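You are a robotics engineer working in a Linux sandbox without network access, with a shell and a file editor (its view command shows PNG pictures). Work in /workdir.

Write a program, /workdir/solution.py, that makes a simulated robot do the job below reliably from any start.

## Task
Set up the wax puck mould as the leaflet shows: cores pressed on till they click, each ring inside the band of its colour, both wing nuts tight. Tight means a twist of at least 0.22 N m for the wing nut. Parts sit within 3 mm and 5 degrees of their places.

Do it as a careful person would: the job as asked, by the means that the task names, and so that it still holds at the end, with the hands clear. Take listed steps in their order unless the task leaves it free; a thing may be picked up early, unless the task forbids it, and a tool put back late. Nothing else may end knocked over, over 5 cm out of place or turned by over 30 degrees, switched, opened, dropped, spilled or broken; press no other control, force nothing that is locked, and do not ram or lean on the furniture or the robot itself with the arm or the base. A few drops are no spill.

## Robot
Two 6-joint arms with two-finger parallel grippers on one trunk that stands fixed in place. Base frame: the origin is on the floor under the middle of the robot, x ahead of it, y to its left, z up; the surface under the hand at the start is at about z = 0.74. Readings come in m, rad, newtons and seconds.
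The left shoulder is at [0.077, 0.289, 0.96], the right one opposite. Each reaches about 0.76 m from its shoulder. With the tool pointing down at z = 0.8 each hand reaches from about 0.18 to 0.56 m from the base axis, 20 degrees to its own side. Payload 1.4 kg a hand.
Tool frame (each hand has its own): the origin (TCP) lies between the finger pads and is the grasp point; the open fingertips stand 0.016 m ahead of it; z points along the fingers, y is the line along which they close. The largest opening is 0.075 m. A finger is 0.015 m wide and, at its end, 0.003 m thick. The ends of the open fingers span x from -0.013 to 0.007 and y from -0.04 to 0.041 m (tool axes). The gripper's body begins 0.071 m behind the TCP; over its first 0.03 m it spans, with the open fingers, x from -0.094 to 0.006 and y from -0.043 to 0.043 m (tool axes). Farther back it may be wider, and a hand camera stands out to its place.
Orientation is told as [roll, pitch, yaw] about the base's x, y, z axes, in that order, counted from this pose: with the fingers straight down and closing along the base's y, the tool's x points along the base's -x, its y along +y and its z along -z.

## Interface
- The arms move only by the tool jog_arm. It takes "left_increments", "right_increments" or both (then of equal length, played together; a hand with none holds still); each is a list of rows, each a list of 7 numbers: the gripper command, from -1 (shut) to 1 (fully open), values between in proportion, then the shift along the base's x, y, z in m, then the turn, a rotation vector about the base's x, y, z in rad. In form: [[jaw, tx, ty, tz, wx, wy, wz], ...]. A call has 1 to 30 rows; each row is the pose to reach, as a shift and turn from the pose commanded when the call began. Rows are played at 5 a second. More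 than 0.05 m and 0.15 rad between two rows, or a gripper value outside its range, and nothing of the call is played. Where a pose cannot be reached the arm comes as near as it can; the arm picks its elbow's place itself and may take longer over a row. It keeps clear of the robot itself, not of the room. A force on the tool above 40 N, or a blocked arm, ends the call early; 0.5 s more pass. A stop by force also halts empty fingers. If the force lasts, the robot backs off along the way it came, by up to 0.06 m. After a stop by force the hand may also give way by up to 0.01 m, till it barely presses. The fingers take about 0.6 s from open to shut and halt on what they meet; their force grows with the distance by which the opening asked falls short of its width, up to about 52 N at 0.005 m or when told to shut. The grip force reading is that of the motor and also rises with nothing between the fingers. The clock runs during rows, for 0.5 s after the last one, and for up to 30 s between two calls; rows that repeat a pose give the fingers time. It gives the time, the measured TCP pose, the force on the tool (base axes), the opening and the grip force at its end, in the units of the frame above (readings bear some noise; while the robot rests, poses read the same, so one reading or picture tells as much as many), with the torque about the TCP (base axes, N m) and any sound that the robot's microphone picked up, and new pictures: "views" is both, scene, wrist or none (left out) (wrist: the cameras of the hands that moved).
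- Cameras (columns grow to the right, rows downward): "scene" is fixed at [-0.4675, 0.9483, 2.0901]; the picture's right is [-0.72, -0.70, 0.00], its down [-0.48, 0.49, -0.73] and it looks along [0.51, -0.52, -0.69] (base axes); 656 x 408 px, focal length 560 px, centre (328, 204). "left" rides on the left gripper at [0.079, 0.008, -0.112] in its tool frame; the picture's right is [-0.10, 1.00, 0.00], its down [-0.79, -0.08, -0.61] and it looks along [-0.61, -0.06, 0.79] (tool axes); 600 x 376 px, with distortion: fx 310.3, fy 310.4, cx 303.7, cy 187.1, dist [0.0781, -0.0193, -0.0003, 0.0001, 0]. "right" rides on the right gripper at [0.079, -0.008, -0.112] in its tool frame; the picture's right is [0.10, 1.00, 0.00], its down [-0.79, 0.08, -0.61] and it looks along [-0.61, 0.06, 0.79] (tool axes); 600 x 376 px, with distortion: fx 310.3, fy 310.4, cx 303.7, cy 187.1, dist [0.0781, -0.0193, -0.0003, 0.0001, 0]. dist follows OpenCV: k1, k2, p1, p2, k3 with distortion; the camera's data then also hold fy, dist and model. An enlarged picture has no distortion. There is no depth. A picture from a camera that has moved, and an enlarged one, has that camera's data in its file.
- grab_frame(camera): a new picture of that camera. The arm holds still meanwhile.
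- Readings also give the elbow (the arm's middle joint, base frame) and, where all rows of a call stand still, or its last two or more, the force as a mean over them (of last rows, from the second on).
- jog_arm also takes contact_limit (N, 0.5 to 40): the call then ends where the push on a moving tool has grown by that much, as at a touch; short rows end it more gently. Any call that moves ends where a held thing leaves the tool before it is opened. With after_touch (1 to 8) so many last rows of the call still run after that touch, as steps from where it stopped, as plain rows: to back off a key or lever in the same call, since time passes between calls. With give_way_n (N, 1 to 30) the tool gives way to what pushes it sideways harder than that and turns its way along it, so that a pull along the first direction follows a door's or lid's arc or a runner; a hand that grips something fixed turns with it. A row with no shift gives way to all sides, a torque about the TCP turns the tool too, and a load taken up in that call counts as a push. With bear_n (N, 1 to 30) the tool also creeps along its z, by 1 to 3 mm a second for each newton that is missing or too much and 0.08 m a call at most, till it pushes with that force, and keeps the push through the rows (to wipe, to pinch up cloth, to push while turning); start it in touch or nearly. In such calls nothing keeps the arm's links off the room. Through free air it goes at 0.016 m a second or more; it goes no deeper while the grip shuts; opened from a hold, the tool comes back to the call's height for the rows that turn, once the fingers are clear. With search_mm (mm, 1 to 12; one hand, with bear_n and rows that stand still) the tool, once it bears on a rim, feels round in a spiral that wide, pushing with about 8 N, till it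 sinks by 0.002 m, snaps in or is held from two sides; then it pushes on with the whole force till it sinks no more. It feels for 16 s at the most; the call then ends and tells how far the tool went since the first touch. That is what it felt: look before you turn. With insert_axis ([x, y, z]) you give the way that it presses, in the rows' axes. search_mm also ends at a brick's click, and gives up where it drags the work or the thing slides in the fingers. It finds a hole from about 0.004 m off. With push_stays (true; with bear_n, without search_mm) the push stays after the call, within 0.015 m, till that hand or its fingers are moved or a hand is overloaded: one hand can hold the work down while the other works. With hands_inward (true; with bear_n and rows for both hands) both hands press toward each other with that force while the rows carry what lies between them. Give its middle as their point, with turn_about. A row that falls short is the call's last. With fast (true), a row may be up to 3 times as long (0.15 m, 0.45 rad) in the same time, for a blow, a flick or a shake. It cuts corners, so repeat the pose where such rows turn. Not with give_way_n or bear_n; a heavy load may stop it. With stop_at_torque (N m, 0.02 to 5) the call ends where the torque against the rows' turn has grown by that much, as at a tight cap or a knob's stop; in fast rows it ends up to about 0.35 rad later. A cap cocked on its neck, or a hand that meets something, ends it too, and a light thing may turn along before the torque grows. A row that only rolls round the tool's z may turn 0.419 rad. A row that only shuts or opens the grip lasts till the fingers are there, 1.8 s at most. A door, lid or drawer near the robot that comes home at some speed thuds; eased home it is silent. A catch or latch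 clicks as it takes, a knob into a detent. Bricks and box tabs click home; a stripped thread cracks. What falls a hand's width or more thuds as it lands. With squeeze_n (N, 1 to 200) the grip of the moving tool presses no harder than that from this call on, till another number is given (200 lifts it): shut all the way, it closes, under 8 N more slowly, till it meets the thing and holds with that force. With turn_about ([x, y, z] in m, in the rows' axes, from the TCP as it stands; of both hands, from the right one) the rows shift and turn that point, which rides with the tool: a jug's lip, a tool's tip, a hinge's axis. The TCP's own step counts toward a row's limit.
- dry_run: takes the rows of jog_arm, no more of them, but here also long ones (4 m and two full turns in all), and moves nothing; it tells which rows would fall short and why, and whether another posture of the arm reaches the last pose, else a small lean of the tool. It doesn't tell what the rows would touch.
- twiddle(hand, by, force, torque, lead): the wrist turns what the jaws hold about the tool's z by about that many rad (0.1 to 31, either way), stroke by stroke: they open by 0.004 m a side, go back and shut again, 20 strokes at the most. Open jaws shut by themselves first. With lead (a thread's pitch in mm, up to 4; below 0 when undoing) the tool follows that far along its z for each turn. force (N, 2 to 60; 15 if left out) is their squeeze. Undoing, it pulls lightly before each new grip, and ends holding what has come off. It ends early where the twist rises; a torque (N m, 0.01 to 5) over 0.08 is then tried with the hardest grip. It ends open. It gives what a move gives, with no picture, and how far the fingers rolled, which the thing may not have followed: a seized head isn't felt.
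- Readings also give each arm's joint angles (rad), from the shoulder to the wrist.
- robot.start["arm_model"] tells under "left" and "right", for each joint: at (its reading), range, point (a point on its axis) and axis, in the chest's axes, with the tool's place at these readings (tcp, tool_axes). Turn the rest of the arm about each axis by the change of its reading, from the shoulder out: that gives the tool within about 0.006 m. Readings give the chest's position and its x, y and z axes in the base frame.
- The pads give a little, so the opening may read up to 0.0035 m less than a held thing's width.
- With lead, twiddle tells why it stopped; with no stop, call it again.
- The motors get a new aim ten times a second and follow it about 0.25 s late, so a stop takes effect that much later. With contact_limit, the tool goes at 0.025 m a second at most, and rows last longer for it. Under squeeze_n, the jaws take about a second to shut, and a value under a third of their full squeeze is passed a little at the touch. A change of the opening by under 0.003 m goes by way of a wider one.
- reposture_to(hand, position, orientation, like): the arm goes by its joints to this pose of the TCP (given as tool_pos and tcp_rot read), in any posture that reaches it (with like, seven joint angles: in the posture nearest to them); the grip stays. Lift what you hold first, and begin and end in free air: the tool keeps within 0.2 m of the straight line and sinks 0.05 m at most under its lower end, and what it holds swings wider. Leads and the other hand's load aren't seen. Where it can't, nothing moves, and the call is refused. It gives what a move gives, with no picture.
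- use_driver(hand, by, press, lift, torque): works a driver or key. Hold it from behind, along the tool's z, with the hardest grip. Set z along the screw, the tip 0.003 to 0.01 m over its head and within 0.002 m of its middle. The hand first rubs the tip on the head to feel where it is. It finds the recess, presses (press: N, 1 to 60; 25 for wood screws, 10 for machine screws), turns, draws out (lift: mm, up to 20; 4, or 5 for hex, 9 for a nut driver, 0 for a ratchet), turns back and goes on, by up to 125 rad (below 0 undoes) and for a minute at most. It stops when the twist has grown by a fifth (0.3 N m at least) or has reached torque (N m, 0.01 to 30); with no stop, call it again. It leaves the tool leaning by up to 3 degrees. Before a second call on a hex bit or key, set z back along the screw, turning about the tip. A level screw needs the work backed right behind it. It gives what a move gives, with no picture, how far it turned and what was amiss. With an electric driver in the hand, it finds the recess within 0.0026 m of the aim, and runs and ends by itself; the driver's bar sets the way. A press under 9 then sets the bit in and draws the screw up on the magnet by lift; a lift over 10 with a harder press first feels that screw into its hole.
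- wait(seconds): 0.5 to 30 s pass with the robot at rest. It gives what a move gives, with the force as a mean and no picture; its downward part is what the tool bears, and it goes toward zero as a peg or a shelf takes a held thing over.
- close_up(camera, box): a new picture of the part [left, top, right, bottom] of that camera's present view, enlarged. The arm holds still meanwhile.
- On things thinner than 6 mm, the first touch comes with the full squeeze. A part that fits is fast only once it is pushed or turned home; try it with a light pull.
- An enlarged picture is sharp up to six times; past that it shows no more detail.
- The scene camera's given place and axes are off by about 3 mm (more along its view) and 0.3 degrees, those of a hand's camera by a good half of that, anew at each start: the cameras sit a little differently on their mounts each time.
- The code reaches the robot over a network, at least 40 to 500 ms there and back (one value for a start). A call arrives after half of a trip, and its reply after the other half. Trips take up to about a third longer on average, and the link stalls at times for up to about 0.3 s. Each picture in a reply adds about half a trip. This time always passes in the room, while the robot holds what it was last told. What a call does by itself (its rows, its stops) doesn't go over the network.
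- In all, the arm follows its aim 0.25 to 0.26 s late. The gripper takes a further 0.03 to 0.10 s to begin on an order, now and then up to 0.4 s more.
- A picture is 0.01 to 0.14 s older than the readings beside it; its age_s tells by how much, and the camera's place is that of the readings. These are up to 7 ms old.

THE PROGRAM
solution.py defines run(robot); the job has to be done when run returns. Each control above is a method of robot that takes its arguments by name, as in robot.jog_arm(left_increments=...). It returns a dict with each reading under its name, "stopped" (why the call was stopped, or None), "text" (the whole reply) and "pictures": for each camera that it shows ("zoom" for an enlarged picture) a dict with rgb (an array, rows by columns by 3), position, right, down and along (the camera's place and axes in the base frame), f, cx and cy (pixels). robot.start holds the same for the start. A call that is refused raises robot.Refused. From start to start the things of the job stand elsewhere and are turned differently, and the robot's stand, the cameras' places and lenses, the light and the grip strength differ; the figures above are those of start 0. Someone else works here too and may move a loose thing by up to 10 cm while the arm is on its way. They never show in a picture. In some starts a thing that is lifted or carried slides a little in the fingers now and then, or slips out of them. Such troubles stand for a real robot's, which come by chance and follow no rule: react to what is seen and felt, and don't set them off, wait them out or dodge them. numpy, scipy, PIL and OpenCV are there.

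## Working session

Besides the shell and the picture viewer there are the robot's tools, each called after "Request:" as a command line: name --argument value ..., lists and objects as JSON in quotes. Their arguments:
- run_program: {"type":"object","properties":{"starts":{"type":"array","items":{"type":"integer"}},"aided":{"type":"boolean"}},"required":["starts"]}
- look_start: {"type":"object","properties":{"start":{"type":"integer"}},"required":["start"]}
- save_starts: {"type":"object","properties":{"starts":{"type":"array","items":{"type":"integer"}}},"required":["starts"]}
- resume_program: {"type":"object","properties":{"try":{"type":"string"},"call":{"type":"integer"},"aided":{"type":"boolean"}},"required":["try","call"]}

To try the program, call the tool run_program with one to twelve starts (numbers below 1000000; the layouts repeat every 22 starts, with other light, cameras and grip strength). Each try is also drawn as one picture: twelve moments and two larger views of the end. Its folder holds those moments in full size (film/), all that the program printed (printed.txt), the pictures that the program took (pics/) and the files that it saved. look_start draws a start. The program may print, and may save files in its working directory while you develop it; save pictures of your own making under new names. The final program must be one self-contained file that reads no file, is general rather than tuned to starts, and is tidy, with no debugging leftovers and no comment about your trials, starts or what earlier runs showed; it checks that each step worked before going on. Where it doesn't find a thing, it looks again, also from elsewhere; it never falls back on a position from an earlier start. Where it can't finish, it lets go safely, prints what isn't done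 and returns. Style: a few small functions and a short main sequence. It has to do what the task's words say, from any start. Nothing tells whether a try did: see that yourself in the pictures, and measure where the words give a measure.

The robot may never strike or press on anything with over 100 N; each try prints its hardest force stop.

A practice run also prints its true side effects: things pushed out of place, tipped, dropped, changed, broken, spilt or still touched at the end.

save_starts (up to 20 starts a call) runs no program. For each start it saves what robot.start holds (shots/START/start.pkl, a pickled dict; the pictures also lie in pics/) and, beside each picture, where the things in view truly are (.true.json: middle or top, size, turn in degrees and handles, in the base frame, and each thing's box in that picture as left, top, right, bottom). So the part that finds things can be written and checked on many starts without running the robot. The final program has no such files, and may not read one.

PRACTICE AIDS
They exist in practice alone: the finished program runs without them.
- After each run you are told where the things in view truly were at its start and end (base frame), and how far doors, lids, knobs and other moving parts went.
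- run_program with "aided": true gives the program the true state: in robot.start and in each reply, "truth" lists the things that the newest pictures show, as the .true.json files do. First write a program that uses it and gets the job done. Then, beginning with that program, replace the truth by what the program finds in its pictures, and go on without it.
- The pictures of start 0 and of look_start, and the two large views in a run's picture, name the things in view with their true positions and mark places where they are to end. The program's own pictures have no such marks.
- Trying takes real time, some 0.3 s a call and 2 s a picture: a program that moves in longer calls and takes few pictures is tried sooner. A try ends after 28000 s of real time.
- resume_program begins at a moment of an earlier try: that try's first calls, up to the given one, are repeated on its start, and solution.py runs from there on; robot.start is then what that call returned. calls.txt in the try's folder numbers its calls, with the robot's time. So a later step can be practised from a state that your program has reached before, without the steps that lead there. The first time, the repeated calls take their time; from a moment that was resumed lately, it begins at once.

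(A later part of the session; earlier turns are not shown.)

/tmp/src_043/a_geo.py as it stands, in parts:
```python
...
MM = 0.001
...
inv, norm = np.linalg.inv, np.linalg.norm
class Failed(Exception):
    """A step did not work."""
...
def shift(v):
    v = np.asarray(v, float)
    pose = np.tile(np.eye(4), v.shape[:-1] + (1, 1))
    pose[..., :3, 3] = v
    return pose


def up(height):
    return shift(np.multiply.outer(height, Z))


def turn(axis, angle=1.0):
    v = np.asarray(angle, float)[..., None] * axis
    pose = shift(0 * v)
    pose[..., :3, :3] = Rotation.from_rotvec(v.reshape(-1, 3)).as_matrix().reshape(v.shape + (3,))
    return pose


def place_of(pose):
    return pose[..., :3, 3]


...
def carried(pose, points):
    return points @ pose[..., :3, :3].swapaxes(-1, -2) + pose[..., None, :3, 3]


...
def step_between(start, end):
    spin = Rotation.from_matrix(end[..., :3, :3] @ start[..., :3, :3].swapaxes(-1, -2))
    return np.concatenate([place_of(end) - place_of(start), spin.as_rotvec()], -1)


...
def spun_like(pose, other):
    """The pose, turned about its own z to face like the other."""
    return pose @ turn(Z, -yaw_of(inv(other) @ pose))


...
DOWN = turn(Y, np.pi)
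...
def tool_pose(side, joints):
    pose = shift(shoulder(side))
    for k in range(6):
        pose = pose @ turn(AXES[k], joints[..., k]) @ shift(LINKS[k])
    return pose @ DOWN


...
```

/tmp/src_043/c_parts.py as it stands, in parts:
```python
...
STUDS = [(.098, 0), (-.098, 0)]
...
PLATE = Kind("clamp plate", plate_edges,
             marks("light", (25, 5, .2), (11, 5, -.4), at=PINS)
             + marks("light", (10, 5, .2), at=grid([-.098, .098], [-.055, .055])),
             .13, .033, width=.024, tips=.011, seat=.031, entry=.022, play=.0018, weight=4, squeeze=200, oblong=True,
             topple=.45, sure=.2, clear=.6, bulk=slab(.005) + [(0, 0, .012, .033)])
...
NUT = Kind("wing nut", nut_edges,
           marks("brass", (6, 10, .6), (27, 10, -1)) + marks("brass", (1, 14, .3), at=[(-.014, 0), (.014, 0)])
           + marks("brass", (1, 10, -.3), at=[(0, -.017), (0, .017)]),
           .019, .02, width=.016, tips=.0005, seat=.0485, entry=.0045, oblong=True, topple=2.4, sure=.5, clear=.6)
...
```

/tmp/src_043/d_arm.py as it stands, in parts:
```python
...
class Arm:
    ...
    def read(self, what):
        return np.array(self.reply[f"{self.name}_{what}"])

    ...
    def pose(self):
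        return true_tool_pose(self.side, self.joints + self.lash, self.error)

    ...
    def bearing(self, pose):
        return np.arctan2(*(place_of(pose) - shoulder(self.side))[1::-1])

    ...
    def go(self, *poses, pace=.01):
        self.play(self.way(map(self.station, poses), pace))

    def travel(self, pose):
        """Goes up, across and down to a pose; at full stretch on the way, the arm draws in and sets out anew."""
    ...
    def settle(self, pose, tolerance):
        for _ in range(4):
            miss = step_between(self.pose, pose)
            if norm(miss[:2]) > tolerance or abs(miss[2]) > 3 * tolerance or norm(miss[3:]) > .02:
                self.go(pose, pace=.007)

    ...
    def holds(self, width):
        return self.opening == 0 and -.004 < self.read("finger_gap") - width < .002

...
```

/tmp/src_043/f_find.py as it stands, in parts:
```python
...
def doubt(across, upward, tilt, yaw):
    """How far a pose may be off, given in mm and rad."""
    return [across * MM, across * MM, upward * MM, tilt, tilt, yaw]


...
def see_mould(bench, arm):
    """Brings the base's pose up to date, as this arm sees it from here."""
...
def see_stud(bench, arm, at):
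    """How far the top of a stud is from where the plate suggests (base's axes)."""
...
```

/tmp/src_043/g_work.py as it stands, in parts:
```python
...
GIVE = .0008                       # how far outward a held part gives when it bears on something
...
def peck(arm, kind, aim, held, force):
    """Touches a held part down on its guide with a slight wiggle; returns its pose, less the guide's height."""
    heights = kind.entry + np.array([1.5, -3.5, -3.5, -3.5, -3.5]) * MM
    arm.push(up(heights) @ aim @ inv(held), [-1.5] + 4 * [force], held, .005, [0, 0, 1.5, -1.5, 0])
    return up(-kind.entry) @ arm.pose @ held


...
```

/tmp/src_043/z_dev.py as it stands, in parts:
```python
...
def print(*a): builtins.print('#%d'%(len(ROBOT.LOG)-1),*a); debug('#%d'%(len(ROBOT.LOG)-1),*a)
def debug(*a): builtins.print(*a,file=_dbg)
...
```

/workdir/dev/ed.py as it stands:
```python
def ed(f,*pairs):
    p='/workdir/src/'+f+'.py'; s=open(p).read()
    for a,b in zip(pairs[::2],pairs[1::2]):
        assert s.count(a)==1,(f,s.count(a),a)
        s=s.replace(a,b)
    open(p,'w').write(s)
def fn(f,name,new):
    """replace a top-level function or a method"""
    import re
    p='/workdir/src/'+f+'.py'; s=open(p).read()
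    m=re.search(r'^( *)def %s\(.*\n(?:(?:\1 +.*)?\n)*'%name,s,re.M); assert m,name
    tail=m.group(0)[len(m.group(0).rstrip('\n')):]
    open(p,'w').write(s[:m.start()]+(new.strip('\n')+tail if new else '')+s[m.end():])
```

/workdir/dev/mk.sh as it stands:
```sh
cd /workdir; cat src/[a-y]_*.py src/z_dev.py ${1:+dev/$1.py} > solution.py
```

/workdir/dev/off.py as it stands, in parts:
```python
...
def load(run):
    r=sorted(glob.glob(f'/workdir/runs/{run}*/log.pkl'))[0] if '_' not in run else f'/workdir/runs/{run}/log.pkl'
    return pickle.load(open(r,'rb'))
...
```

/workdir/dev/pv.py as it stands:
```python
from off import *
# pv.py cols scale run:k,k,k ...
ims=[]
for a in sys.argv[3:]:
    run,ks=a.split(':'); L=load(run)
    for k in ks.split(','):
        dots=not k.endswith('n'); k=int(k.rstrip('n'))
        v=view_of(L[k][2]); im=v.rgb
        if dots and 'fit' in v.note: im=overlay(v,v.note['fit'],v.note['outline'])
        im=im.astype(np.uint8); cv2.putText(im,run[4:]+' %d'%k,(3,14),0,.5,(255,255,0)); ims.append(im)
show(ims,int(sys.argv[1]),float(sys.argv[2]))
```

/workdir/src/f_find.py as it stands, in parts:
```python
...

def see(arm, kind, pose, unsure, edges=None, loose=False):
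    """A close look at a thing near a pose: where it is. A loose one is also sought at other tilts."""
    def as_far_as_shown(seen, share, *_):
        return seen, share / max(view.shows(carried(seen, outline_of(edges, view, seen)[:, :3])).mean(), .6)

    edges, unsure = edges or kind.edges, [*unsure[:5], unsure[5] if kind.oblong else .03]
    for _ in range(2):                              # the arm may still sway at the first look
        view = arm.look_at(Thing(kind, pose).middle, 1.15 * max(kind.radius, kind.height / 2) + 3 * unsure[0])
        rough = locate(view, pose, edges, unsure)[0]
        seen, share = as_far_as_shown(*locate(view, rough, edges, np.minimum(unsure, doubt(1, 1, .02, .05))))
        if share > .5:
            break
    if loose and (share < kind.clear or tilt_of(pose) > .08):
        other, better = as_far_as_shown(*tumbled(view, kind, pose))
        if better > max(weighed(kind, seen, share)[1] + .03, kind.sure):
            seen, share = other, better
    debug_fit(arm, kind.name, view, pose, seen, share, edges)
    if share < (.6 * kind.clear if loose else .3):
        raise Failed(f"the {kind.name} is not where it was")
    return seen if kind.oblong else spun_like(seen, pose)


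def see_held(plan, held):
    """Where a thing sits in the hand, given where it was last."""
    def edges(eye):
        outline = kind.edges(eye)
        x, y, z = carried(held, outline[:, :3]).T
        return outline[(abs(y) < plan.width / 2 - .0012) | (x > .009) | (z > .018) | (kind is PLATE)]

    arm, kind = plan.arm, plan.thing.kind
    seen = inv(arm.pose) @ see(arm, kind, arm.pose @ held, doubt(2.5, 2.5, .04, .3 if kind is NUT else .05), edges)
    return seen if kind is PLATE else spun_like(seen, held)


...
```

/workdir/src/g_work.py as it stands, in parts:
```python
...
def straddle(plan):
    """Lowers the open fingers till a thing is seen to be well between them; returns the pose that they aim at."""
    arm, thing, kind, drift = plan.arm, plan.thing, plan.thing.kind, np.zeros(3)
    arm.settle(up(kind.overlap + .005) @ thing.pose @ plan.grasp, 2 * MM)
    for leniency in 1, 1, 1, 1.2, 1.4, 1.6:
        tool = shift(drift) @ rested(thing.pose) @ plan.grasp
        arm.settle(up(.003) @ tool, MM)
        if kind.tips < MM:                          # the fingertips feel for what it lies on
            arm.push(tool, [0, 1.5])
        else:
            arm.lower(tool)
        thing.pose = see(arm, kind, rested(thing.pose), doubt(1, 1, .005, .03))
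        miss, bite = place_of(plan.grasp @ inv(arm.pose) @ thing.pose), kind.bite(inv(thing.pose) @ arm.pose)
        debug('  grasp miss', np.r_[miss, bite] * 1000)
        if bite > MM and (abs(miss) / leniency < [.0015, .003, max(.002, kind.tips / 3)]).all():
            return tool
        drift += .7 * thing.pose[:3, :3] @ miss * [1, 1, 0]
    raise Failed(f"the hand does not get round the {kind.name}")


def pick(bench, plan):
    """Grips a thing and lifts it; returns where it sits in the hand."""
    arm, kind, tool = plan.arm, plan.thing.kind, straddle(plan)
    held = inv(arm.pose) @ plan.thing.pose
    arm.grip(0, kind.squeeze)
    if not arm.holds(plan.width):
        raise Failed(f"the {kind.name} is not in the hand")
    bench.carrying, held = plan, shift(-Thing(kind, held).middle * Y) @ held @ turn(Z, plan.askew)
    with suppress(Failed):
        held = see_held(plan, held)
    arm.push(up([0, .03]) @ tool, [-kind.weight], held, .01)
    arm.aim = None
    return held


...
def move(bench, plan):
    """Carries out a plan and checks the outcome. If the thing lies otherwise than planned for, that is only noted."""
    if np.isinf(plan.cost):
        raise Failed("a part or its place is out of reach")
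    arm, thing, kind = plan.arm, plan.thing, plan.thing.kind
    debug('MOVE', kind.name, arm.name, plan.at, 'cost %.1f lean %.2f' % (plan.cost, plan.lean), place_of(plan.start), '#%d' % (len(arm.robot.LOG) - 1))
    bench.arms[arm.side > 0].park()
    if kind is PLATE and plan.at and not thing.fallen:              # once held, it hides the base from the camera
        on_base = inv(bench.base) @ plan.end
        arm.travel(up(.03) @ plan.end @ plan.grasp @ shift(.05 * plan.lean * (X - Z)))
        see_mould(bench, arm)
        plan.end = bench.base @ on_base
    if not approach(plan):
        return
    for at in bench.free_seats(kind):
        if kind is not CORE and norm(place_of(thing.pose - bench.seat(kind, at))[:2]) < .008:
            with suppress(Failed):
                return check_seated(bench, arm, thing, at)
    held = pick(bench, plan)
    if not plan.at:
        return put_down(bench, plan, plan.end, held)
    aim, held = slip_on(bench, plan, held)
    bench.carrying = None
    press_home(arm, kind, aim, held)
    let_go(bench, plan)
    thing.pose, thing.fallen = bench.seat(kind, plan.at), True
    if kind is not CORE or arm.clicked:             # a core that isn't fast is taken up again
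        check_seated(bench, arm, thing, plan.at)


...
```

```bash
cd /workdir; cat src/h_nuts.py src/y_main.py src/z_dev.py; cat dev/ed.py; cat /tmp/q10.py
```

```text
# ---------------------------------------------------------------- tightening the nuts
# To run a nut down, the half-open fingers stand on either side of its hub and push the wings round, like a slotted key.

ROLL = 1.87                        # rad that the wrist rolls to either side
HOVER = .03                        # how far the key is drawn off the nut between strokes
TWIST = .45                        # N m at the wrist, whose own friction takes a part of it
LAST_TURN = .25                    # rad, at most, in one hard grip


def see_nut(arm, nut):
    return levelled(see(arm, NUT, nut, doubt(2, 1.5, .003, 1)))


def key_pose(arm, nut, floor, roll):
    """The tool's pose round a nut's hub at this roll of the wrist, leaning no more than the reach asks for."""
    frames = hand_frame(arm.bearing(nut), np.arange(0, .7, .01)) @ turn(Z, -roll)
    tools = shift(place_of(nut) + .006 * Z) @ frames @ shift(np.outer(np.clip(.01 * frames[:, 2, 0], -.003, .003), X))
    lowest = carried(tools, grid([-.0075, .0075], [-.0105, .0105], [.016]))[..., 2].min(1)
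    tools = tools @ up((max(floor + .001, nut[2, 3] - .002) - lowest) / frames[:, 2, 2])
    return tools[np.argmax(np.minimum(arm.leeway(tools[:, None] @ up([0, -HOVER])).min(1), .005))]


def rolling(arm, nut, floor, end, depth):
    """Rows that roll the key round a nut, so much deeper than where it fits, from the present roll to this one."""
    start = np.arctan2(*(turn(Z, arm.bearing(nut))[:3, 1] @ arm.pose[:3, :2] * [-1, 1]))
    keys = np.array([key_pose(arm, nut, floor, roll) @ up(depth) for roll in np.linspace(start, end, 8)[1:]])
    return arm.way(arm.joints_to(keys)[0], .03, .14)


def wind(arm, nut, floor):
    """Rolls the wrist to its end; tells whether it got there."""
    with suppress(Failed):
        arm.grip(.018)
    for _ in range(5):
        with suppress(Failed):
            arm.play(rolling(arm, nut, floor, -ROLL, .002), True, stop_at_torque=.4)
        debug('  turned', round(-arm.joints[5], 2), arm.read("torque")[2])
        if "left the tool" not in (arm.reply["stopped"] or ""):
            break
    return not arm.reply["stopped"] and arm.read("torque")[2] < .15


def stroke(arm, nut, floor):
    """Turns a nut by up to half a turn; returns about how it then stands, and whether it ran freely."""
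    def wings(nut):
        return wrapped(yaw_of(nut) - arm.bearing(nut) - .55, np.pi) + .55

    roll, arm.opening = wings(nut), .033
    arm.play(rolling(arm, nut, floor, min(roll, ROLL), -HOVER))
    nut = see_nut(arm, nut)
    key = key_pose(arm, nut, floor, min(roll + wrapped(wings(nut) - roll, np.pi), ROLL))
    arm.go(key @ up(-.018), key, pace=.008)
    if norm(place_of(arm.pose - key)) > .005:
        arm.go(key)
    debug('  key', round(roll, 2), round(wings(nut), 2), 'tilt', round(np.pi - tilt_of(key), 2), (step_between(key, arm.pose)[:3] * 1000).round(1), 'height', round((nut[2, 3] - floor) * 1000, 1))
    free = norm(place_of(arm.pose - key)) < .009 and wind(arm, nut, floor)
    arm.aim, arm.opening = None, .033
    arm.go(arm.pose @ up(-HOVER))
    return shift(place_of(nut)) @ turn(Z, arm.bearing(nut) + arm.joints[5] + .4), free


def seize(bench, arm, nut):
    """Grips a nut hard by its wings' tips, or by its hub with the wings just clear; returns its pose and the grasp."""
    sides, by_tips, slopes, leans = grid([0, np.pi], [0, 1], spread(.21, .1), LEANS).T
    pivots = up(.005 + .011 * by_tips)
    grasps = (turn(Z, sides + np.where(by_tips, np.pi / 2, .33 * leans - .58)) @ pivots @ turn(X, slopes) @ inv(pivots)
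              @ up(np.where(by_tips, .0055, .0015 + .007 * abs(slopes))) @ NUT.grasp(0, leans, 0))
    cost = efforts(arm, NUT, nut @ turn(Z, [0, -LAST_TURN]), grasps, .028, bench.cylinders(None)).max(1)
    best = (cost + leans - .3 * by_tips).argmin()
    if np.isinf(cost[best]):
        raise Failed("a wing nut is out of reach")
    grasp, arm.opening = grasps[best], .05 if by_tips[best] else .028
    arm.travel(up(.035) @ nut @ grasp)
    nut = see_nut(arm, nut)
    arm.go(up(.02) @ nut @ grasp)
    arm.settle(up(.003) @ nut @ grasp, MM)
    arm.lower(nut @ grasp)
    debug('  seize', by_tips[best], 'lean', '%.2f/%.1f' % (leans[best], slopes[best]), 'cost', round(cost[best], 1), (step_between(nut @ grasp, arm.pose)[:3] * 1000).round(1))
    arm.grip(0)
    return nut, grasp


def clinch(bench, arm, nut):
    """Twists a nut bit by bit in a hard grip; returns about how it then stands, and whether it bore the full twist."""
    def twist_to(angle):
        arm.play(arm.way([arm.joints_to(nut @ turn(Z, -angle) @ grasp)[0] + offset], .03), True)
        debug('  twisted', round(angle, 2), round(-yaw_of(inv(nut) @ arm.pose @ inv(grasp)), 2), arm.read("torque")[2], arm.read("finger_gap"), arm.read("wrist_force"))
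        return arm.read("torque")[2] * (arm.read("finger_gap") > .012)

    nut, grasp = seize(bench, arm, nut)
    angle, twist, offset = 0, arm.read("torque")[2], arm.aimed - arm.joints_to(nut @ grasp)[0]
    while twist < TWIST and angle < LAST_TURN:
        angle += (TWIST + .15 - max(twist, 0)) / STIFFNESS[5]
        twist = twist_to(angle)
    twist_to(angle - twist / STIFFNESS[5])
    arm.grip(max(arm.read("finger_gap") + .012, .028))
    arm.aim = None
    arm.go(up(.035) @ arm.pose, pace=.015)
    return nut @ turn(Z, -angle), twist >= TWIST


def tighten(bench, at):
    """Turns a nut till it is down on its washer and withstands the full twist."""
    floor = bench.seat(WASHER, at) @ up(WASHER.height)
    arm, other = sorted(bench.arms, key=lambda arm: -arm.side * floor[1, 3])
    debug('TIGHTEN', at, arm.name, '#%d' % (len(arm.robot.LOG) - 1))
    other.park()
    arm.opening = .028
    arm.travel(key_pose(arm, floor, floor[2, 3], 0) @ up(-.045))
    see_mould(bench, arm)
    floor = bench.seat(WASHER, at) @ up(WASHER.height)
    bench.fitted.remove((NUT, at))
    nut, free = levelled(see(arm, NUT, floor @ up(.004), doubt(2, 3, .003, 1))), False
    bench.fitted.append((NUT, at))
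    for _ in range(26):
        if (nut - floor)[2, 3] < (.0005 if free else .004):
            nut, tight = clinch(bench, arm, see_nut(arm, nut))
            if tight:
                return bench.slack.remove(at)
        nut, free = stroke(arm, nut, floor[2, 3])
    raise Failed("a wing nut does not get tight")


# ---------------------------------------------------------------- the job

PATIENCE = 7                       # setbacks in a row, with no step done between them


def left_to_do(bench):
    parts = [f"{len(bench.free_seats(kind))} x {kind.name} not fitted" for kind in SEATS if bench.free_seats(kind)]
    return parts + [f"{len(set(bench.slack))} x wing nut not tight"] * bool(bench.slack)


def run(robot):
    bench, setbacks = Bench(robot), []
    while setbacks.count(left_to_do(bench)) < PATIENCE:
        try:
            free_hands(bench)
            if bench.base is None:
                get_bearings(bench, len(setbacks))
            take_stock(bench, len(setbacks))
            make_room(bench)
            assemble(bench)
            while bench.slack:
                tighten(bench, bench.slack[0])
            free_hands(bench)
            return print("The mould is set up.")
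        except (Failed, robot.Refused, ValueError) as trouble:
            print("Setback:", trouble)
            setbacks.append(left_to_do(bench))
    print("Not done:", ", ".join(left_to_do(bench)))
    with suppress(Failed, robot.Refused):
        free_hands(bench)

# ---- development only
import pickle, time, builtins, traceback, resource
cv2.setNumThreads(1)
np.set_printoptions(precision=3,suppress=True,linewidth=200,legacy='1.25')
T0=time.time(); LIMIT=105
class Logged:
    def __init__(s,robot):
        s._r=robot; s.start=robot.start; s.Refused=robot.Refused; s.LOG=[]; s._log('start',{},robot.start); s.truth=robot.start.get('truth')
    def _log(s,name,kw,rep):
        d={k:v for k,v in rep.items() if k!='pictures'}
        if rep.get('pictures'): d['pics']={c:{**p,'rgb':cv2.imencode('.jpg',p['rgb'],[cv2.IMWRITE_JPEG_QUALITY,97,cv2.IMWRITE_JPEG_SAMPLING_FACTOR,cv2.IMWRITE_JPEG_SAMPLING_FACTOR_444])[1]} for c,p in rep['pictures'].items()}
        if rep.get('truth'): s.truth=rep['truth']
        s.LOG.append((name,kw,d))
    def note(s,**kw): s.LOG[-1][2].setdefault('note',{}).update(kw)
    def save(s): pickle.dump(s.LOG,open('log.pkl','wb'))
    def __getattr__(s,name):
        def f(**kw):
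            if time.time()-T0>LIMIT*60 or len(s.LOG)>1600: raise RuntimeError('dev guard')
            rep=getattr(s._r,name)(**kw); s._log(name,kw,rep)
            if rep.get('stopped'): debug('  #%d stopped:'%(len(s.LOG)-1),rep['stopped'])
            if rep.get('heard'): debug('  #%d heard'%(len(s.LOG)-1),rep['heard'])
            return rep
        return f
_look=Arm.look
def _look2(self,*a,**k):
    v=_look(self,*a,**k); self.robot.note(pose=v.pose.copy(),tool=self.pose,arm=self.name,joints=self.joints,error=self.error.copy(),args=a); return v
Arm.look=_look2
_dbg=open('debug.txt','w',buffering=1)
def print(*a): builtins.print('#%d'%(len(ROBOT.LOG)-1),*a); debug('#%d'%(len(ROBOT.LOG)-1),*a)
def debug(*a): builtins.print(*a,file=_dbg)
def debug_fit(arm,name,view,guess,fit,share,edges):
    arm.robot.note(kind=name,fit=fit,guess=guess,share=share,outline=outline_of(edges,view,fit))
    debug('  #%d see %s %.2f'%(len(arm.robot.LOG)-1,name,share),(step_between(guess,fit)*1000).round(1))
def state_of(b):
    return dict(arms=[{k:v for k,v in vars(a).items() if k not in('robot','reply','whole')} for a in b.arms],base=b.base,board=b.board,loose=[(t.kind.name,t.pose) for t in b.loose],fitted=[(k.name,at) for k,at in b.fitted])
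def _keep(f):
    def g(bench,*a): ROBOT.note(state=pickle.dumps(state_of(bench))); return f(bench,*a)
    return g
move,tighten,take_stock=_keep(move),_keep(tighten),_keep(take_stock)
_run=run
def run(robot):
    global ROBOT
    ROBOT=Logged(robot); t=time.process_time()
    try: (globals().get('go') or _run)(ROBOT)
    finally: ROBOT.save(); debug('cpu',round(time.process_time()-t),resource.getrusage(0).ru_maxrss//1000)
def restore(robot,run,call):
    L=pickle.load(open(f'/workdir/runs/{run}/log.pkl','rb')); st=pickle.loads(L[call][2]['note']['state'])
    robot.start={**L[0][2],'pictures':{c:{**p,'rgb':cv2.imdecode(p['rgb'],1)} for c,p in L[0][2]['pics'].items()}}
    b=Bench(robot); rep=robot.wait(seconds=.5); K={k.name:k for k in SEATS}
    for a,s in zip(b.arms,st['arms']): vars(a).update(s); a.reply=rep; a.joints=joints_for(a.side,a.reading())[0]
    b.base,b.board,b.loose,b.fitted=st['base'],st['board'],[Thing(K[n],p) for n,p in st['loose']],[(K[n],at) for n,at in st['fitted']]
    return b
def ed(f,*pairs):
    p='/workdir/src/'+f+'.py'; s=open(p).read()
    for a,b in zip(pairs[::2],pairs[1::2]):
        assert s.count(a)==1,(f,s.count(a),a)
        s=s.replace(a,b)
    open(p,'w').write(s)
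def fn(f,name,new):
    """replace a top-level function or a method"""
    import re
    p='/workdir/src/'+f+'.py'; s=open(p).read()
    m=re.search(r'^( *)def %s\(.*\n(?:(?:\1 +.*)?\n)*'%name,s,re.M); assert m,name
    tail=m.group(0)[len(m.group(0).rstrip('\n')):]
    open(p,'w').write(s[:m.start()]+(new.strip('\n')+tail if new else '')+s[m.end():])
import re,glob,sys,numpy as np
rows=[]
for d in sorted(sum((glob.glob(f'../runs/{r}_*') for r in sys.argv[1:]),[])):
    try: L=open(d+'/debug.txt').read().split('\n')
    except: continue
    idx=[i for i,l in enumerate(L) if l.startswith(('MOVE','TIGHTEN'))]+[len(L)]
    for a,b in zip(idx,idx[1:]):
        m=re.match(r'MOVE (.*?) (left|right).*lean (\S+).*#(\d+)',L[a])
        if not m: continue
        p=[i for i in range(a,b) if 'peck' in L[i]]
        if len(p)<2: continue
        f=lambda r:[(float(re.search(r' (\d\.\d\d) ',l)[1]),np.linalg.norm(np.array(l.split('[')[1].rstrip(']').split(),float)[:3])) for l in r if 'see '+m[1] in l]
        rows.append((m[1].split()[-1],d[8:],m[4],float(m[3]),f(L[a:p[0]])[-1][0],f(L[p[0]:p[-1]]),len(p)))
for k in sorted({r[0] for r in rows}):
    R=[r for r in rows if r[0]==k]; A=np.array([(r[4],*x) for r in R for x in r[5]])
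    print(k,len(A),'share',np.percentile(A[:,1],[1,10,50]).round(2),'ratio',np.percentile(A[:,1]/A[:,0],[1,10,50]).round(2),'step',np.percentile(A[:,2],[50,90,99]).round(1))
for r in rows:
    if any(s/r[4]<.85 or j>3 for s,j in r[5]): print(*r[:5],' '.join('%.2f/%.1f'%x for x in r[5]),'n',r[6])
```

```bash
cd /workdir/dev; python3 /tmp/q10.py 043 042 040 039 038 2>&1 | tail -40; python3 pv.py 2 0.8 043_start275:60,62,66,71
```

```text
core 45 share [0.77 0.82 0.93] ratio [0.87 0.9  0.98] step [0.8 1.8 3.2]
disc 50 share [0.34 0.9  0.96] ratio [0.66 0.94 0.99] step [0.7 2.1 5.2]
nut 56 share [0.61 0.66 0.74] ratio [0.89 0.93 1.  ] step [1.3 2.4 4. ]
plate 26 share [0.59 0.6  0.68] ratio [0.92 0.96 1.07] step [0.5 1.1 4.7]
ring 162 share [0.47 0.66 0.9 ] ratio [0.57 0.79 0.95] step [0.7 2.1 7.2]
washer 12 share [0.72 0.75 0.82] ratio [0.92 0.95 0.99] step [0.8 1.6 1.8]
ring 038_start230 270 0.77 0.9 0.75/1.5 0.72/0.4 0.71/1.0 n 9
core 038_start233 172 0.49 0.97 0.90/3.8 n 3
nut 038_start234 462 0.28 0.79 0.78/3.5 0.76/0.5 0.74/0.4 n 8
ring 038_start235 316 0.49 0.99 0.86/0.4 0.83/0.2 n 6
ring 038_start239 351 0.84 0.95 0.80/0.5 n 2
ring 038_start239 374 0.84 0.83 0.61/1.3 n 3
ring 039_start223 235 0.84 0.94 0.78/0.6 n 2
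ring 039_start247 314 0.91 0.75 0.47/1.4 n 3
ring 040_start251 394 0.77 0.89 0.72/1.6 n 2
ring 040_start253 286 0.98 0.81 0.82/3.1 0.65/0.8 0.80/2.7 n 9
disc 043_start275 54 0.95 0.52 0.40/4.1 0.36/3.7 0.33/6.2 n 10
ring 043_start276 327 0.7 0.97 0.71/0.8 n 3
ring 043_start283 330 0.81 0.95 0.77/1.6 n 2
nut 043_start287 432 0.91 0.59 0.65/4.5 n 2
ring 043_start291 360 0.91 0.91 0.69/0.5 0.60/8.0 0.54/3.6 0.52/2.8 0.66/6.0 0.69/4.6 n 17
ring 043_start313 379 0.91 0.82 0.65/2.9 0.65/5.8 0.59/3.0 0.46/4.5 0.63/2.0 0.65/6.9 0.61/0.9 0.52/1.9 0.45/1.3 0.56/7.5 n 30
plate 043_start313 526 0.7 0.77 0.78/5.8 n 2
```

View /tmp/a.png

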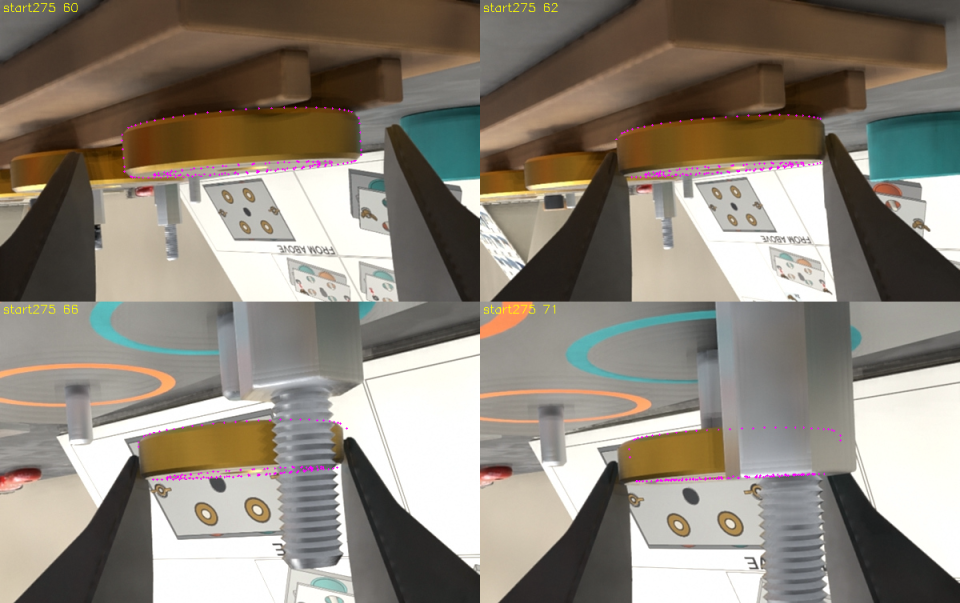

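```bash
cd /workdir/dev; python3 - <<'E'
from ed import *
ed('f_find',
'''def see(arm, kind, pose, unsure, edges=None, loose=False):
    """A close look at a thing near a pose: where it is. A loose one is also sought at other tilts."""''',
'''def see(arm, kind, pose, unsure, edges=None, loose=False, wary=False):
    """Where a thing near a pose is. A loose one is also sought at other tilts; if wary, only a clear view counts."""''',
'''        raise Failed(f"the {kind.name} is not where it was")
    return seen if''','''        raise Failed(f"the {kind.name} is not where it was")
    if wary and share < .9 * kind.clear:
        return pose
    return seen if''',
'def see_held(plan, held):','def see_held(plan, held, wary=False):',
'''    seen = inv(arm.pose) @ see(arm, kind, arm.pose @ held, doubt(2.5, 2.5, .04, .3 if kind is NUT else .05), edges)
''','''    unsure = doubt(2.5, 2.5, .04, .3 if kind is NUT else .05)
    seen = inv(arm.pose) @ see(arm, kind, arm.pose @ held, unsure, edges, wary=wary)
''')
ed('g_work',
'''            held = see_held(plan, held)
            if kind is not PLATE:''','''            held = see_held(plan, held, wary=k > 0)                 # down here other parts may hide it
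            if kind is not PLATE:''',
'''        drift += .7 * thing.pose[:3, :3] @ miss * [1, 1, 0]
''','''        drift += .5 * feeling * thing.pose[:3, :3] @ miss * [1, 1, 0]
''',
'''        if kind.tips < MM:                          # the fingertips feel for what it lies on
''','''        if feeling:
''',
'''    arm.settle(up(kind.overlap + .005) @ thing.pose @ plan.grasp, 2 * MM)
''','''    feeling = kind.tips < MM                        # the fingertips feel for what it lies on
    arm.settle(up(kind.overlap + .005) @ thing.pose @ plan.grasp, 2 * MM)
''')
E
python3 gm.py 043 2>&1 | tail -40
```

```text
179
clamp plate [(1, 9), (2, 1)] first [-0.1  0.   0.5  9.9] [1.1 0.7 0.9 1.4] share pct [0.62 0.62 0.62 0.72]
core [(1, 31), (2, 5), (3, 2), (4, 3)] first [ 0.6 -0.1 -0.4 10.2] [1.  0.8 1.  2.7] share pct [0.56 0.63 0.8  0.94]
disc [(1, 35), (2, 5), (3, 1), (4, 1)] first [0.1 0.1 0.2 5.6] [0.9 0.9 1.1 1.4] share pct [0.65 0.77 0.92 0.97]
orange ring [(1, 19), (2, 1), (3, 2)] first [0.1 0.  0.6 9.9] [1.2 0.8 1.3 1.7] share pct [0.75 0.77 0.83 0.95]
teal ring [(1, 18), (2, 3)] first [ 0.2 -0.   0.  10. ] [1.1 1.  1.4 2.4] share pct [0.81 0.81 0.82 0.92]
washer [(1, 10), (2, 8), (3, 1), (4, 2)] first [ 1.6 -0.4  1.1  5.8] [1.2 1.  0.8 2.1] share pct [0.72 0.72 0.73 0.82]
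wing nut [(1, 9), (2, 9), (3, 3), (4, 1)] first [ 1.5 -0.4  1.2  9.5] [1.7 1.5 0.4 2.7] share pct [0.55 0.57 0.63 0.72]
043_start275 285 core 0.56 [ 1.9  1.  -0.8 11. ] [-1.6 -1.4 -0.8 14.3] [ 1.7  0.2 -0.4 10.9] [-0.6 -0.  -0.4 13.4] [0.95, 0.95, 0.94, 0.97] []
043_start276 477 wing nut 0.28 [ 1.9 -0.6  1.2 11.2] [ 2.5  0.2  1.1 11.7] [-2.7 -0.2  1.   6.6] [ 1.2  1.8  1.1 10.4] [0.75, 0.75, 0.75, 0.76] []
043_start277 207 core 0.35 [ 1.6  1.2 -2.  12.2] [-2.6 -1.2  0.4  9.5] [ 2.7 -0.6  0.6 14.1] [-1.4  0.1 -0.5 10.5] [0.95, 0.94, 0.94, 0.68] []
043_start291 168 disc 0.28 [1.  1.  2.2 7.4] [-1.7 -2.2 -0.9  3.9] [2.  2.4 1.1 8.2] [-1.1 -1.5  0.6  5. ] [0.96, 0.95, 0.97, 0.95] []
043_start292 142 core 0.63 [ 2.1 -0.7 -0.5  9.2] [-3.   0.6 -0.7 14.2] [ 1.6  0.8 -0.2  9.7] [-0.6 -0.6 -0.2 12.1] [0.94, 0.94, 0.96, 0.91] []
043_start292 383 washer 0.63 [2.6 0.5 1.5 2.7] [ 1.8 -0.1  1.1  3.3] [1.9 0.  1.1 3.3] [-0.5  2.   1.3  3.5] [0.84, 0.8, 0.82, 0.82] []
043_start292 417 washer 0.28 [3.5 0.3 1.1 6. ] [-2.4 -0.6 -0.3  2.6] [ 1.5 -1.   0.8  6.8] [-1.   1.2 -2.1  2.4] [0.78, 0.84, 0.81, 0.84] []
```

```bash
cd /workdir/dev; cat > /tmp/q11.py <<'E'
import pickle,glob,numpy as np,collections
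R=collections.defaultdict(list)
for d in sorted(glob.glob('../runs/043_*')):
    L=pickle.load(open(d+'/log.pkl','rb'))
    for (n0,k0,r0),(n1,k1,r1) in zip(L,L[1:]):
        if n0=='jog_arm' and n1 in('close_up','grab_frame') and 'note' in r1 and 'kind' in r1['note']:
            a=r1['note']['arm']
            if f'{a}_tool_pos' not in r1: continue
            held=k0.get(f'{a}_increments',[[0]])[0][0]==-1
            R[held].append(np.r_[np.linalg.norm(np.subtract(r1[f'{a}_tool_pos'],r0[f'{a}_tool_pos'])),np.linalg.norm(np.subtract(r1[f'{a}_tcp_rot'],r0[f'{a}_tcp_rot']))]*1000)
for k,v in R.items(): print(k,len(v),np.percentile(v,[50,90,99,100],axis=0).T.round(2))
E
python3 /tmp/q11.py
```

```text
(no output)
```

```bash
cd /workdir/dev; python3 - <<'E'
import pickle,glob
L=pickle.load(open('../runs/043_start275/log.pkl','rb'))
for i in (59,60,61,62):
    n,k,r=L[i]; print(n,list(r.keys()), list(r.get('note',{}).keys()))
E
```

```text
jog_arm ['stopped', 'text', 'clock', 'left_tool_pos', 'left_tcp_rot', 'left_wrist_force', 'left_torque', 'left_finger_gap', 'left_grip_force', 'left_joint angles', 'left_elbow', 'right_tool_pos', 'right_tcp_rot', 'right_wrist_force', 'right_torque', 'right_finger_gap', 'right_grip_force', 'right_joint angles', 'right_elbow', "left joints allow a turn about the tool's z of", 'chest position', 'chest axes'] []
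close_up ['stopped', 'text', '2.91 times; it has an f, cx and cy of its own', 'pics', 'note'] ['pose', 'tool', 'arm', 'joints', 'error', 'args', 'kind', 'fit', 'guess', 'share', 'outline']
jog_arm ['stopped', 'text', 'clock', 'left_tool_pos', 'left_tcp_rot', 'left_wrist_force', 'left_mean force', 'left_torque', 'left_finger_gap', 'left_grip_force', 'left_joint angles', 'left_elbow', 'right_tool_pos', 'right_tcp_rot', 'right_wrist_force', 'right_mean force', 'right_torque', 'right_finger_gap', 'right_grip_force', 'right_joint angles', 'right_elbow', "left joints allow a turn about the tool's z of", 'chest position', 'chest axes'] []
close_up ['stopped', 'text', '2.55 times; it has an f, cx and cy of its own', 'pics', 'note'] ['pose', 'tool', 'arm', 'joints', 'error', 'args', 'kind', 'fit', 'guess', 'share', 'outline']
```

```bash
cd /workdir/dev; cat > /tmp/q11.py <<'E'
import pickle,glob,numpy as np,collections,sys
exec(open('/workdir/src/a_geo.py').read())
R=collections.defaultdict(list)
for d in sorted(glob.glob('../runs/043_*')):
    L=pickle.load(open(d+'/log.pkl','rb'))
    for (n0,k0,r0),(n1,k1,r1) in zip(L,L[1:]):
        if n0=='jog_arm' and n1 in('close_up','grab_frame') and 'note' in r1 and 'kind' in r1['note']:
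            a=r1['note']['arm']
            held=k0.get(f'{a}_increments',[[0]])[0][0]==-1
            p0=shift(r0[f'{a}_tool_pos'])@turn(Rotation.from_euler('xyz',r0[f'{a}_tcp_rot']).as_rotvec())@DOWN
            s=step_between(p0,tool_pose(1 if a=='left' else -1,r1['note']['joints']))
            R[held].append(np.r_[norm(s[:3]),norm(s[3:])]*1000)
for k,v in R.items(): print(k,len(v),np.percentile(v,[50,90,99,100],axis=0).T.round(2))
E
python3 /tmp/q11.py
```

```text
False 1024 [[0.7  1.5  2.35 3.8 ]
 [1.4  2.66 4.52 8.95]]
True 443 [[0.51 1.07 1.91 2.18]
 [1.23 2.25 4.3  5.11]]
```

```bash
cd /workdir/dev; cat > /tmp/q11.py <<'E'
import pickle,glob,numpy as np,collections,sys
exec(open('/workdir/src/a_geo.py').read())
np.set_printoptions(suppress=True,linewidth=200)
R=collections.defaultdict(list)
for d in sorted(glob.glob('../runs/043_*')):
    L=pickle.load(open(d+'/log.pkl','rb'))
    for (n0,k0,r0),(n1,k1,r1) in zip(L,L[1:]):
        if n0=='jog_arm' and n1 in('close_up','grab_frame') and 'note' in r1 and 'kind' in r1['note']:
            a=r1['note']['arm']
            rows=k0.get(f'{a}_increments',[[0]]); held=rows[0][0]==-1
            if not held: continue
            p0=shift(r0[f'{a}_tool_pos'])@turn(Rotation.from_euler('xyz',r0[f'{a}_tcp_rot']).as_rotvec())@DOWN
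            s=step_between(p0,tool_pose(1 if a=='left' else -1,r1['note']['joints']))
            key='grip' if 'squeeze_n' in k0 else 'travel' if norm(rows[-1][1:4])>.03 else 'peck'
            R[key].append(turn(Z,-r1['note']['joints'][0])[:3,:3]@s[:3]*1000)
for k,v in R.items(): print(k,len(v),np.mean(v,0).round(2),np.std(v,0).round(2))
E
python3 /tmp/q11.py
```

```text
grip 179 [ 0.07 -0.01  0.03] [0.4  0.45 0.27]
travel 177 [ 0.    0.04 -0.05] [0.34 0.53 0.41]
peck 87 [0.15 0.03 0.06] [0.34 0.49 0.25]
```

```bash
cd /workdir/dev; python3 - <<'E'
from ed import *
ed('f_find',
'''def see(arm, kind, pose, unsure, edges=None, loose=False, wary=False):
    """Where a thing near a pose is. A loose one is also sought at other tilts; if wary, only a clear view counts."""''',
'''def see(arm, kind, pose, unsure, edges=None, loose=False, least=.3):
    """A close look at a thing near a pose: where it is. A loose one is also sought at other tilts."""''',
'''    if share < (.6 * kind.clear if loose else .3):
        raise Failed(f"the {kind.name} is not where it was")
    if wary and share < .9 * kind.clear:
        return pose
''','''    if share < (.6 * kind.clear if loose else least):
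        raise Failed(f"the {kind.name} is not where it was")
''')
fn('f_find','see_held','''
def see_held(plan, held, least=.3):
    """Where a thing sits in the hand, given where it was last."""
    def edges(eye):
        outline = kind.edges(eye)
        x, y, z = carried(held, outline[:, :3]).T
        return outline[(abs(y) < plan.width / 2 - .0012) | (x > .009) | (z > .018) | (kind is PLATE)]

    arm, kind = plan.arm, plan.thing.kind
    seen = see(arm, kind, arm.pose @ held, doubt(2.5, 2.5, .04, .3 if kind is NUT else .05), edges, least=least)
    return inv(arm.pose) @ (seen if kind is PLATE else spun_like(seen, arm.pose @ held))
''')
fn('g_work','slip_on','''
def hover(bench, plan, held):
    """Brings a held part just over its seat; returns that seat's pose on the base, and the hold."""
    arm, kind, on_base = plan.arm, plan.thing.kind, inv(bench.base) @ plan.end
    arm.travel(up(kind.entry + .03 - .018 * plan.lean) @ plan.end @ inv(held))
    held = see_held(plan, held)
    if kind is not PLATE:
        see_mould(bench, arm)
    if plan.at in STUDS:
        on_base = shift(see_stud(bench, arm, plan.at)) @ on_base
    arm.go(up(kind.entry + .006) @ bench.base @ on_base @ inv(held), pace=.005)
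    return on_base, held


def slip_on(bench, plan, on_base, held):
    """Feels a held part onto its guide, in a widening spiral; returns the pose to press it to, and the hold."""
    arm, kind, drift = plan.arm, plan.thing.kind, np.zeros(3)
    for k in range(30):
        if k % 3 == 1:
            with suppress(Failed):                  # down here other parts may hide it, so only a clear view counts
                held = see_held(plan, held, least=.9 * kind.clear)
            if kind is not PLATE:
                see_mould(bench, arm)
        spiral = kind.play * np.sqrt(max(k - 2, 0)) * turn(Z, 2.4 * k)[:3, 0] * [1 + plan.lean ** 2 / 2, 1, 1]
        spot = shift(turn(Z, arm.joints[0])[:3, :3] @ (spiral - GIVE * X)) @ bench.base @ on_base
        miss = place_of(peck(arm, kind, shift(drift) @ spot, held, 1.5 + k / 20) - spot)
        debug('  peck', k, *[(turn(Z, -arm.bearing(spot))[:3, :3] @ v * 1000).round(1) for v in (place_of(spot - bench.base @ on_base), miss + place_of(spot - bench.base @ on_base))])
        if norm(miss[:2]) > .01 or not arm.holds(plan.width):
            break
        if miss[2] < -.003:
            return shift(drift) @ spot, held
        drift -= .6 * miss * [1, 1, 0]
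    raise Failed(f"the {kind.name} does not go on")
''')
ed('g_work','    aim, held = slip_on(bench, plan, held)\n','    aim, held = slip_on(bench, plan, *hover(bench, plan, held))\n')
E
cat > /tmp/q12.py <<'E'
import pickle,glob,numpy as np,collections,re
W={'disc':.047,'core':.0145,'ring':.056,'plate':.024,'washer':.022,'nut':.016}
R=collections.defaultdict(list)
for d in sorted(glob.glob('../runs/04[03]_*')+glob.glob('../runs/03[89]_*')):
    L=pickle.load(open(d+'/log.pkl','rb'))
    T=open(d+'/debug.txt').read()
    mv=[(m[1].split()[-1],m[2],int(m[3])) for m in re.finditer(r'MOVE (.*?) (left|right).*#(\d+)',T)]
    t=re.search(r'TIGHTEN.*#(\d+)',T); end=int(t[1]) if t else len(L)
    for (k,a,i),j in zip(mv,[m[2] for m in mv[1:]]+[end]):
        g=[r[a+'_finger_gap']-W[k] for n,kw,r in L[i:j] if n=='jog_arm' and kw.get(a+'_increments',[[0]])[0][0]==-1]
        if g and -.004<g[0]<.002:
            R[k].append((min(g)*1000,max(g)*1000))
            if min(g)<-.0035 or max(g)>.0015: print(d,k,i,np.round(np.array(g)*1000,1))
for k,v in R.items(): print(k,len(v),np.percentile(v,[0,5,50,95,100],axis=0).T.round(1))
E
python3 /tmp/q12.py
```

```text
../runs/038_start237 disc 84 [ -0.5  -0.5 -41.8]
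../runs/038_start237 washer 458 [ -1.1  -1.1 -22. ]
../runs/039_start221 disc 54 [ -0.5 -36.7]
../runs/039_start224 ring 246 [ -1.  -31.7]
../runs/039_start228 ring 303 [ -0.8  -6.6 -31.7]
../runs/039_start228 plate 413 [ -1.1  -1.1 -23.9]
../runs/039_start236 plate 338 [ -1.1 -23.8 -23.8]
../runs/039_start247 plate 370 [ -0.8 -23.8]
../runs/043_start313 ring 311 [ -0.9  -0.9 -30.7]
disc 168 [[-41.8  -0.7  -0.4   0.    0.1]
 [ -0.9  -0.7  -0.4   0.    0.2]]
core 170 [[-2.7 -1.7 -1.4 -1.1 -0.9]
 [-2.6 -1.6 -1.3 -1.  -0.9]]
ring 170 [[-31.7  -1.3  -0.9  -0.6  -0.2]
 [ -2.6  -1.2  -0.9  -0.6  -0.2]]
plate 44 [[-23.9 -20.4  -1.1  -0.8  -0.7]
 [ -1.2  -1.2  -1.   -0.7  -0.7]]
washer 86 [[-22.   -1.5  -1.2  -0.9  -0.7]
 [ -1.6  -1.5  -1.2  -0.9  -0.7]]
nut 87 [[-1.6 -1.5 -1.2 -1.  -0.8]
 [-1.5 -1.5 -1.2 -0.8 -0.7]]
```

```bash
cd /workdir; sh dev/final.sh; sh dev/mk.sh; python3 -c "import ast;ast.parse(open('solution.py').read())"; df -h /workdir | tail -1
```

```text
unused top: ['run']
Failed []
View []
Kind []
Thing []
Arm []
Bench []
Plan []
unused in band_edges {'eye'}
unused in finger_edges {'eye'}
UNDEFINED in marks {'at'}
unused in likely_places {'score'}
UNDEFINED in go {'pace'}
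1448 lines; longest 120 ; debug 0 LOG 0
/dev/vda        252G   12G   70G  15% /
```

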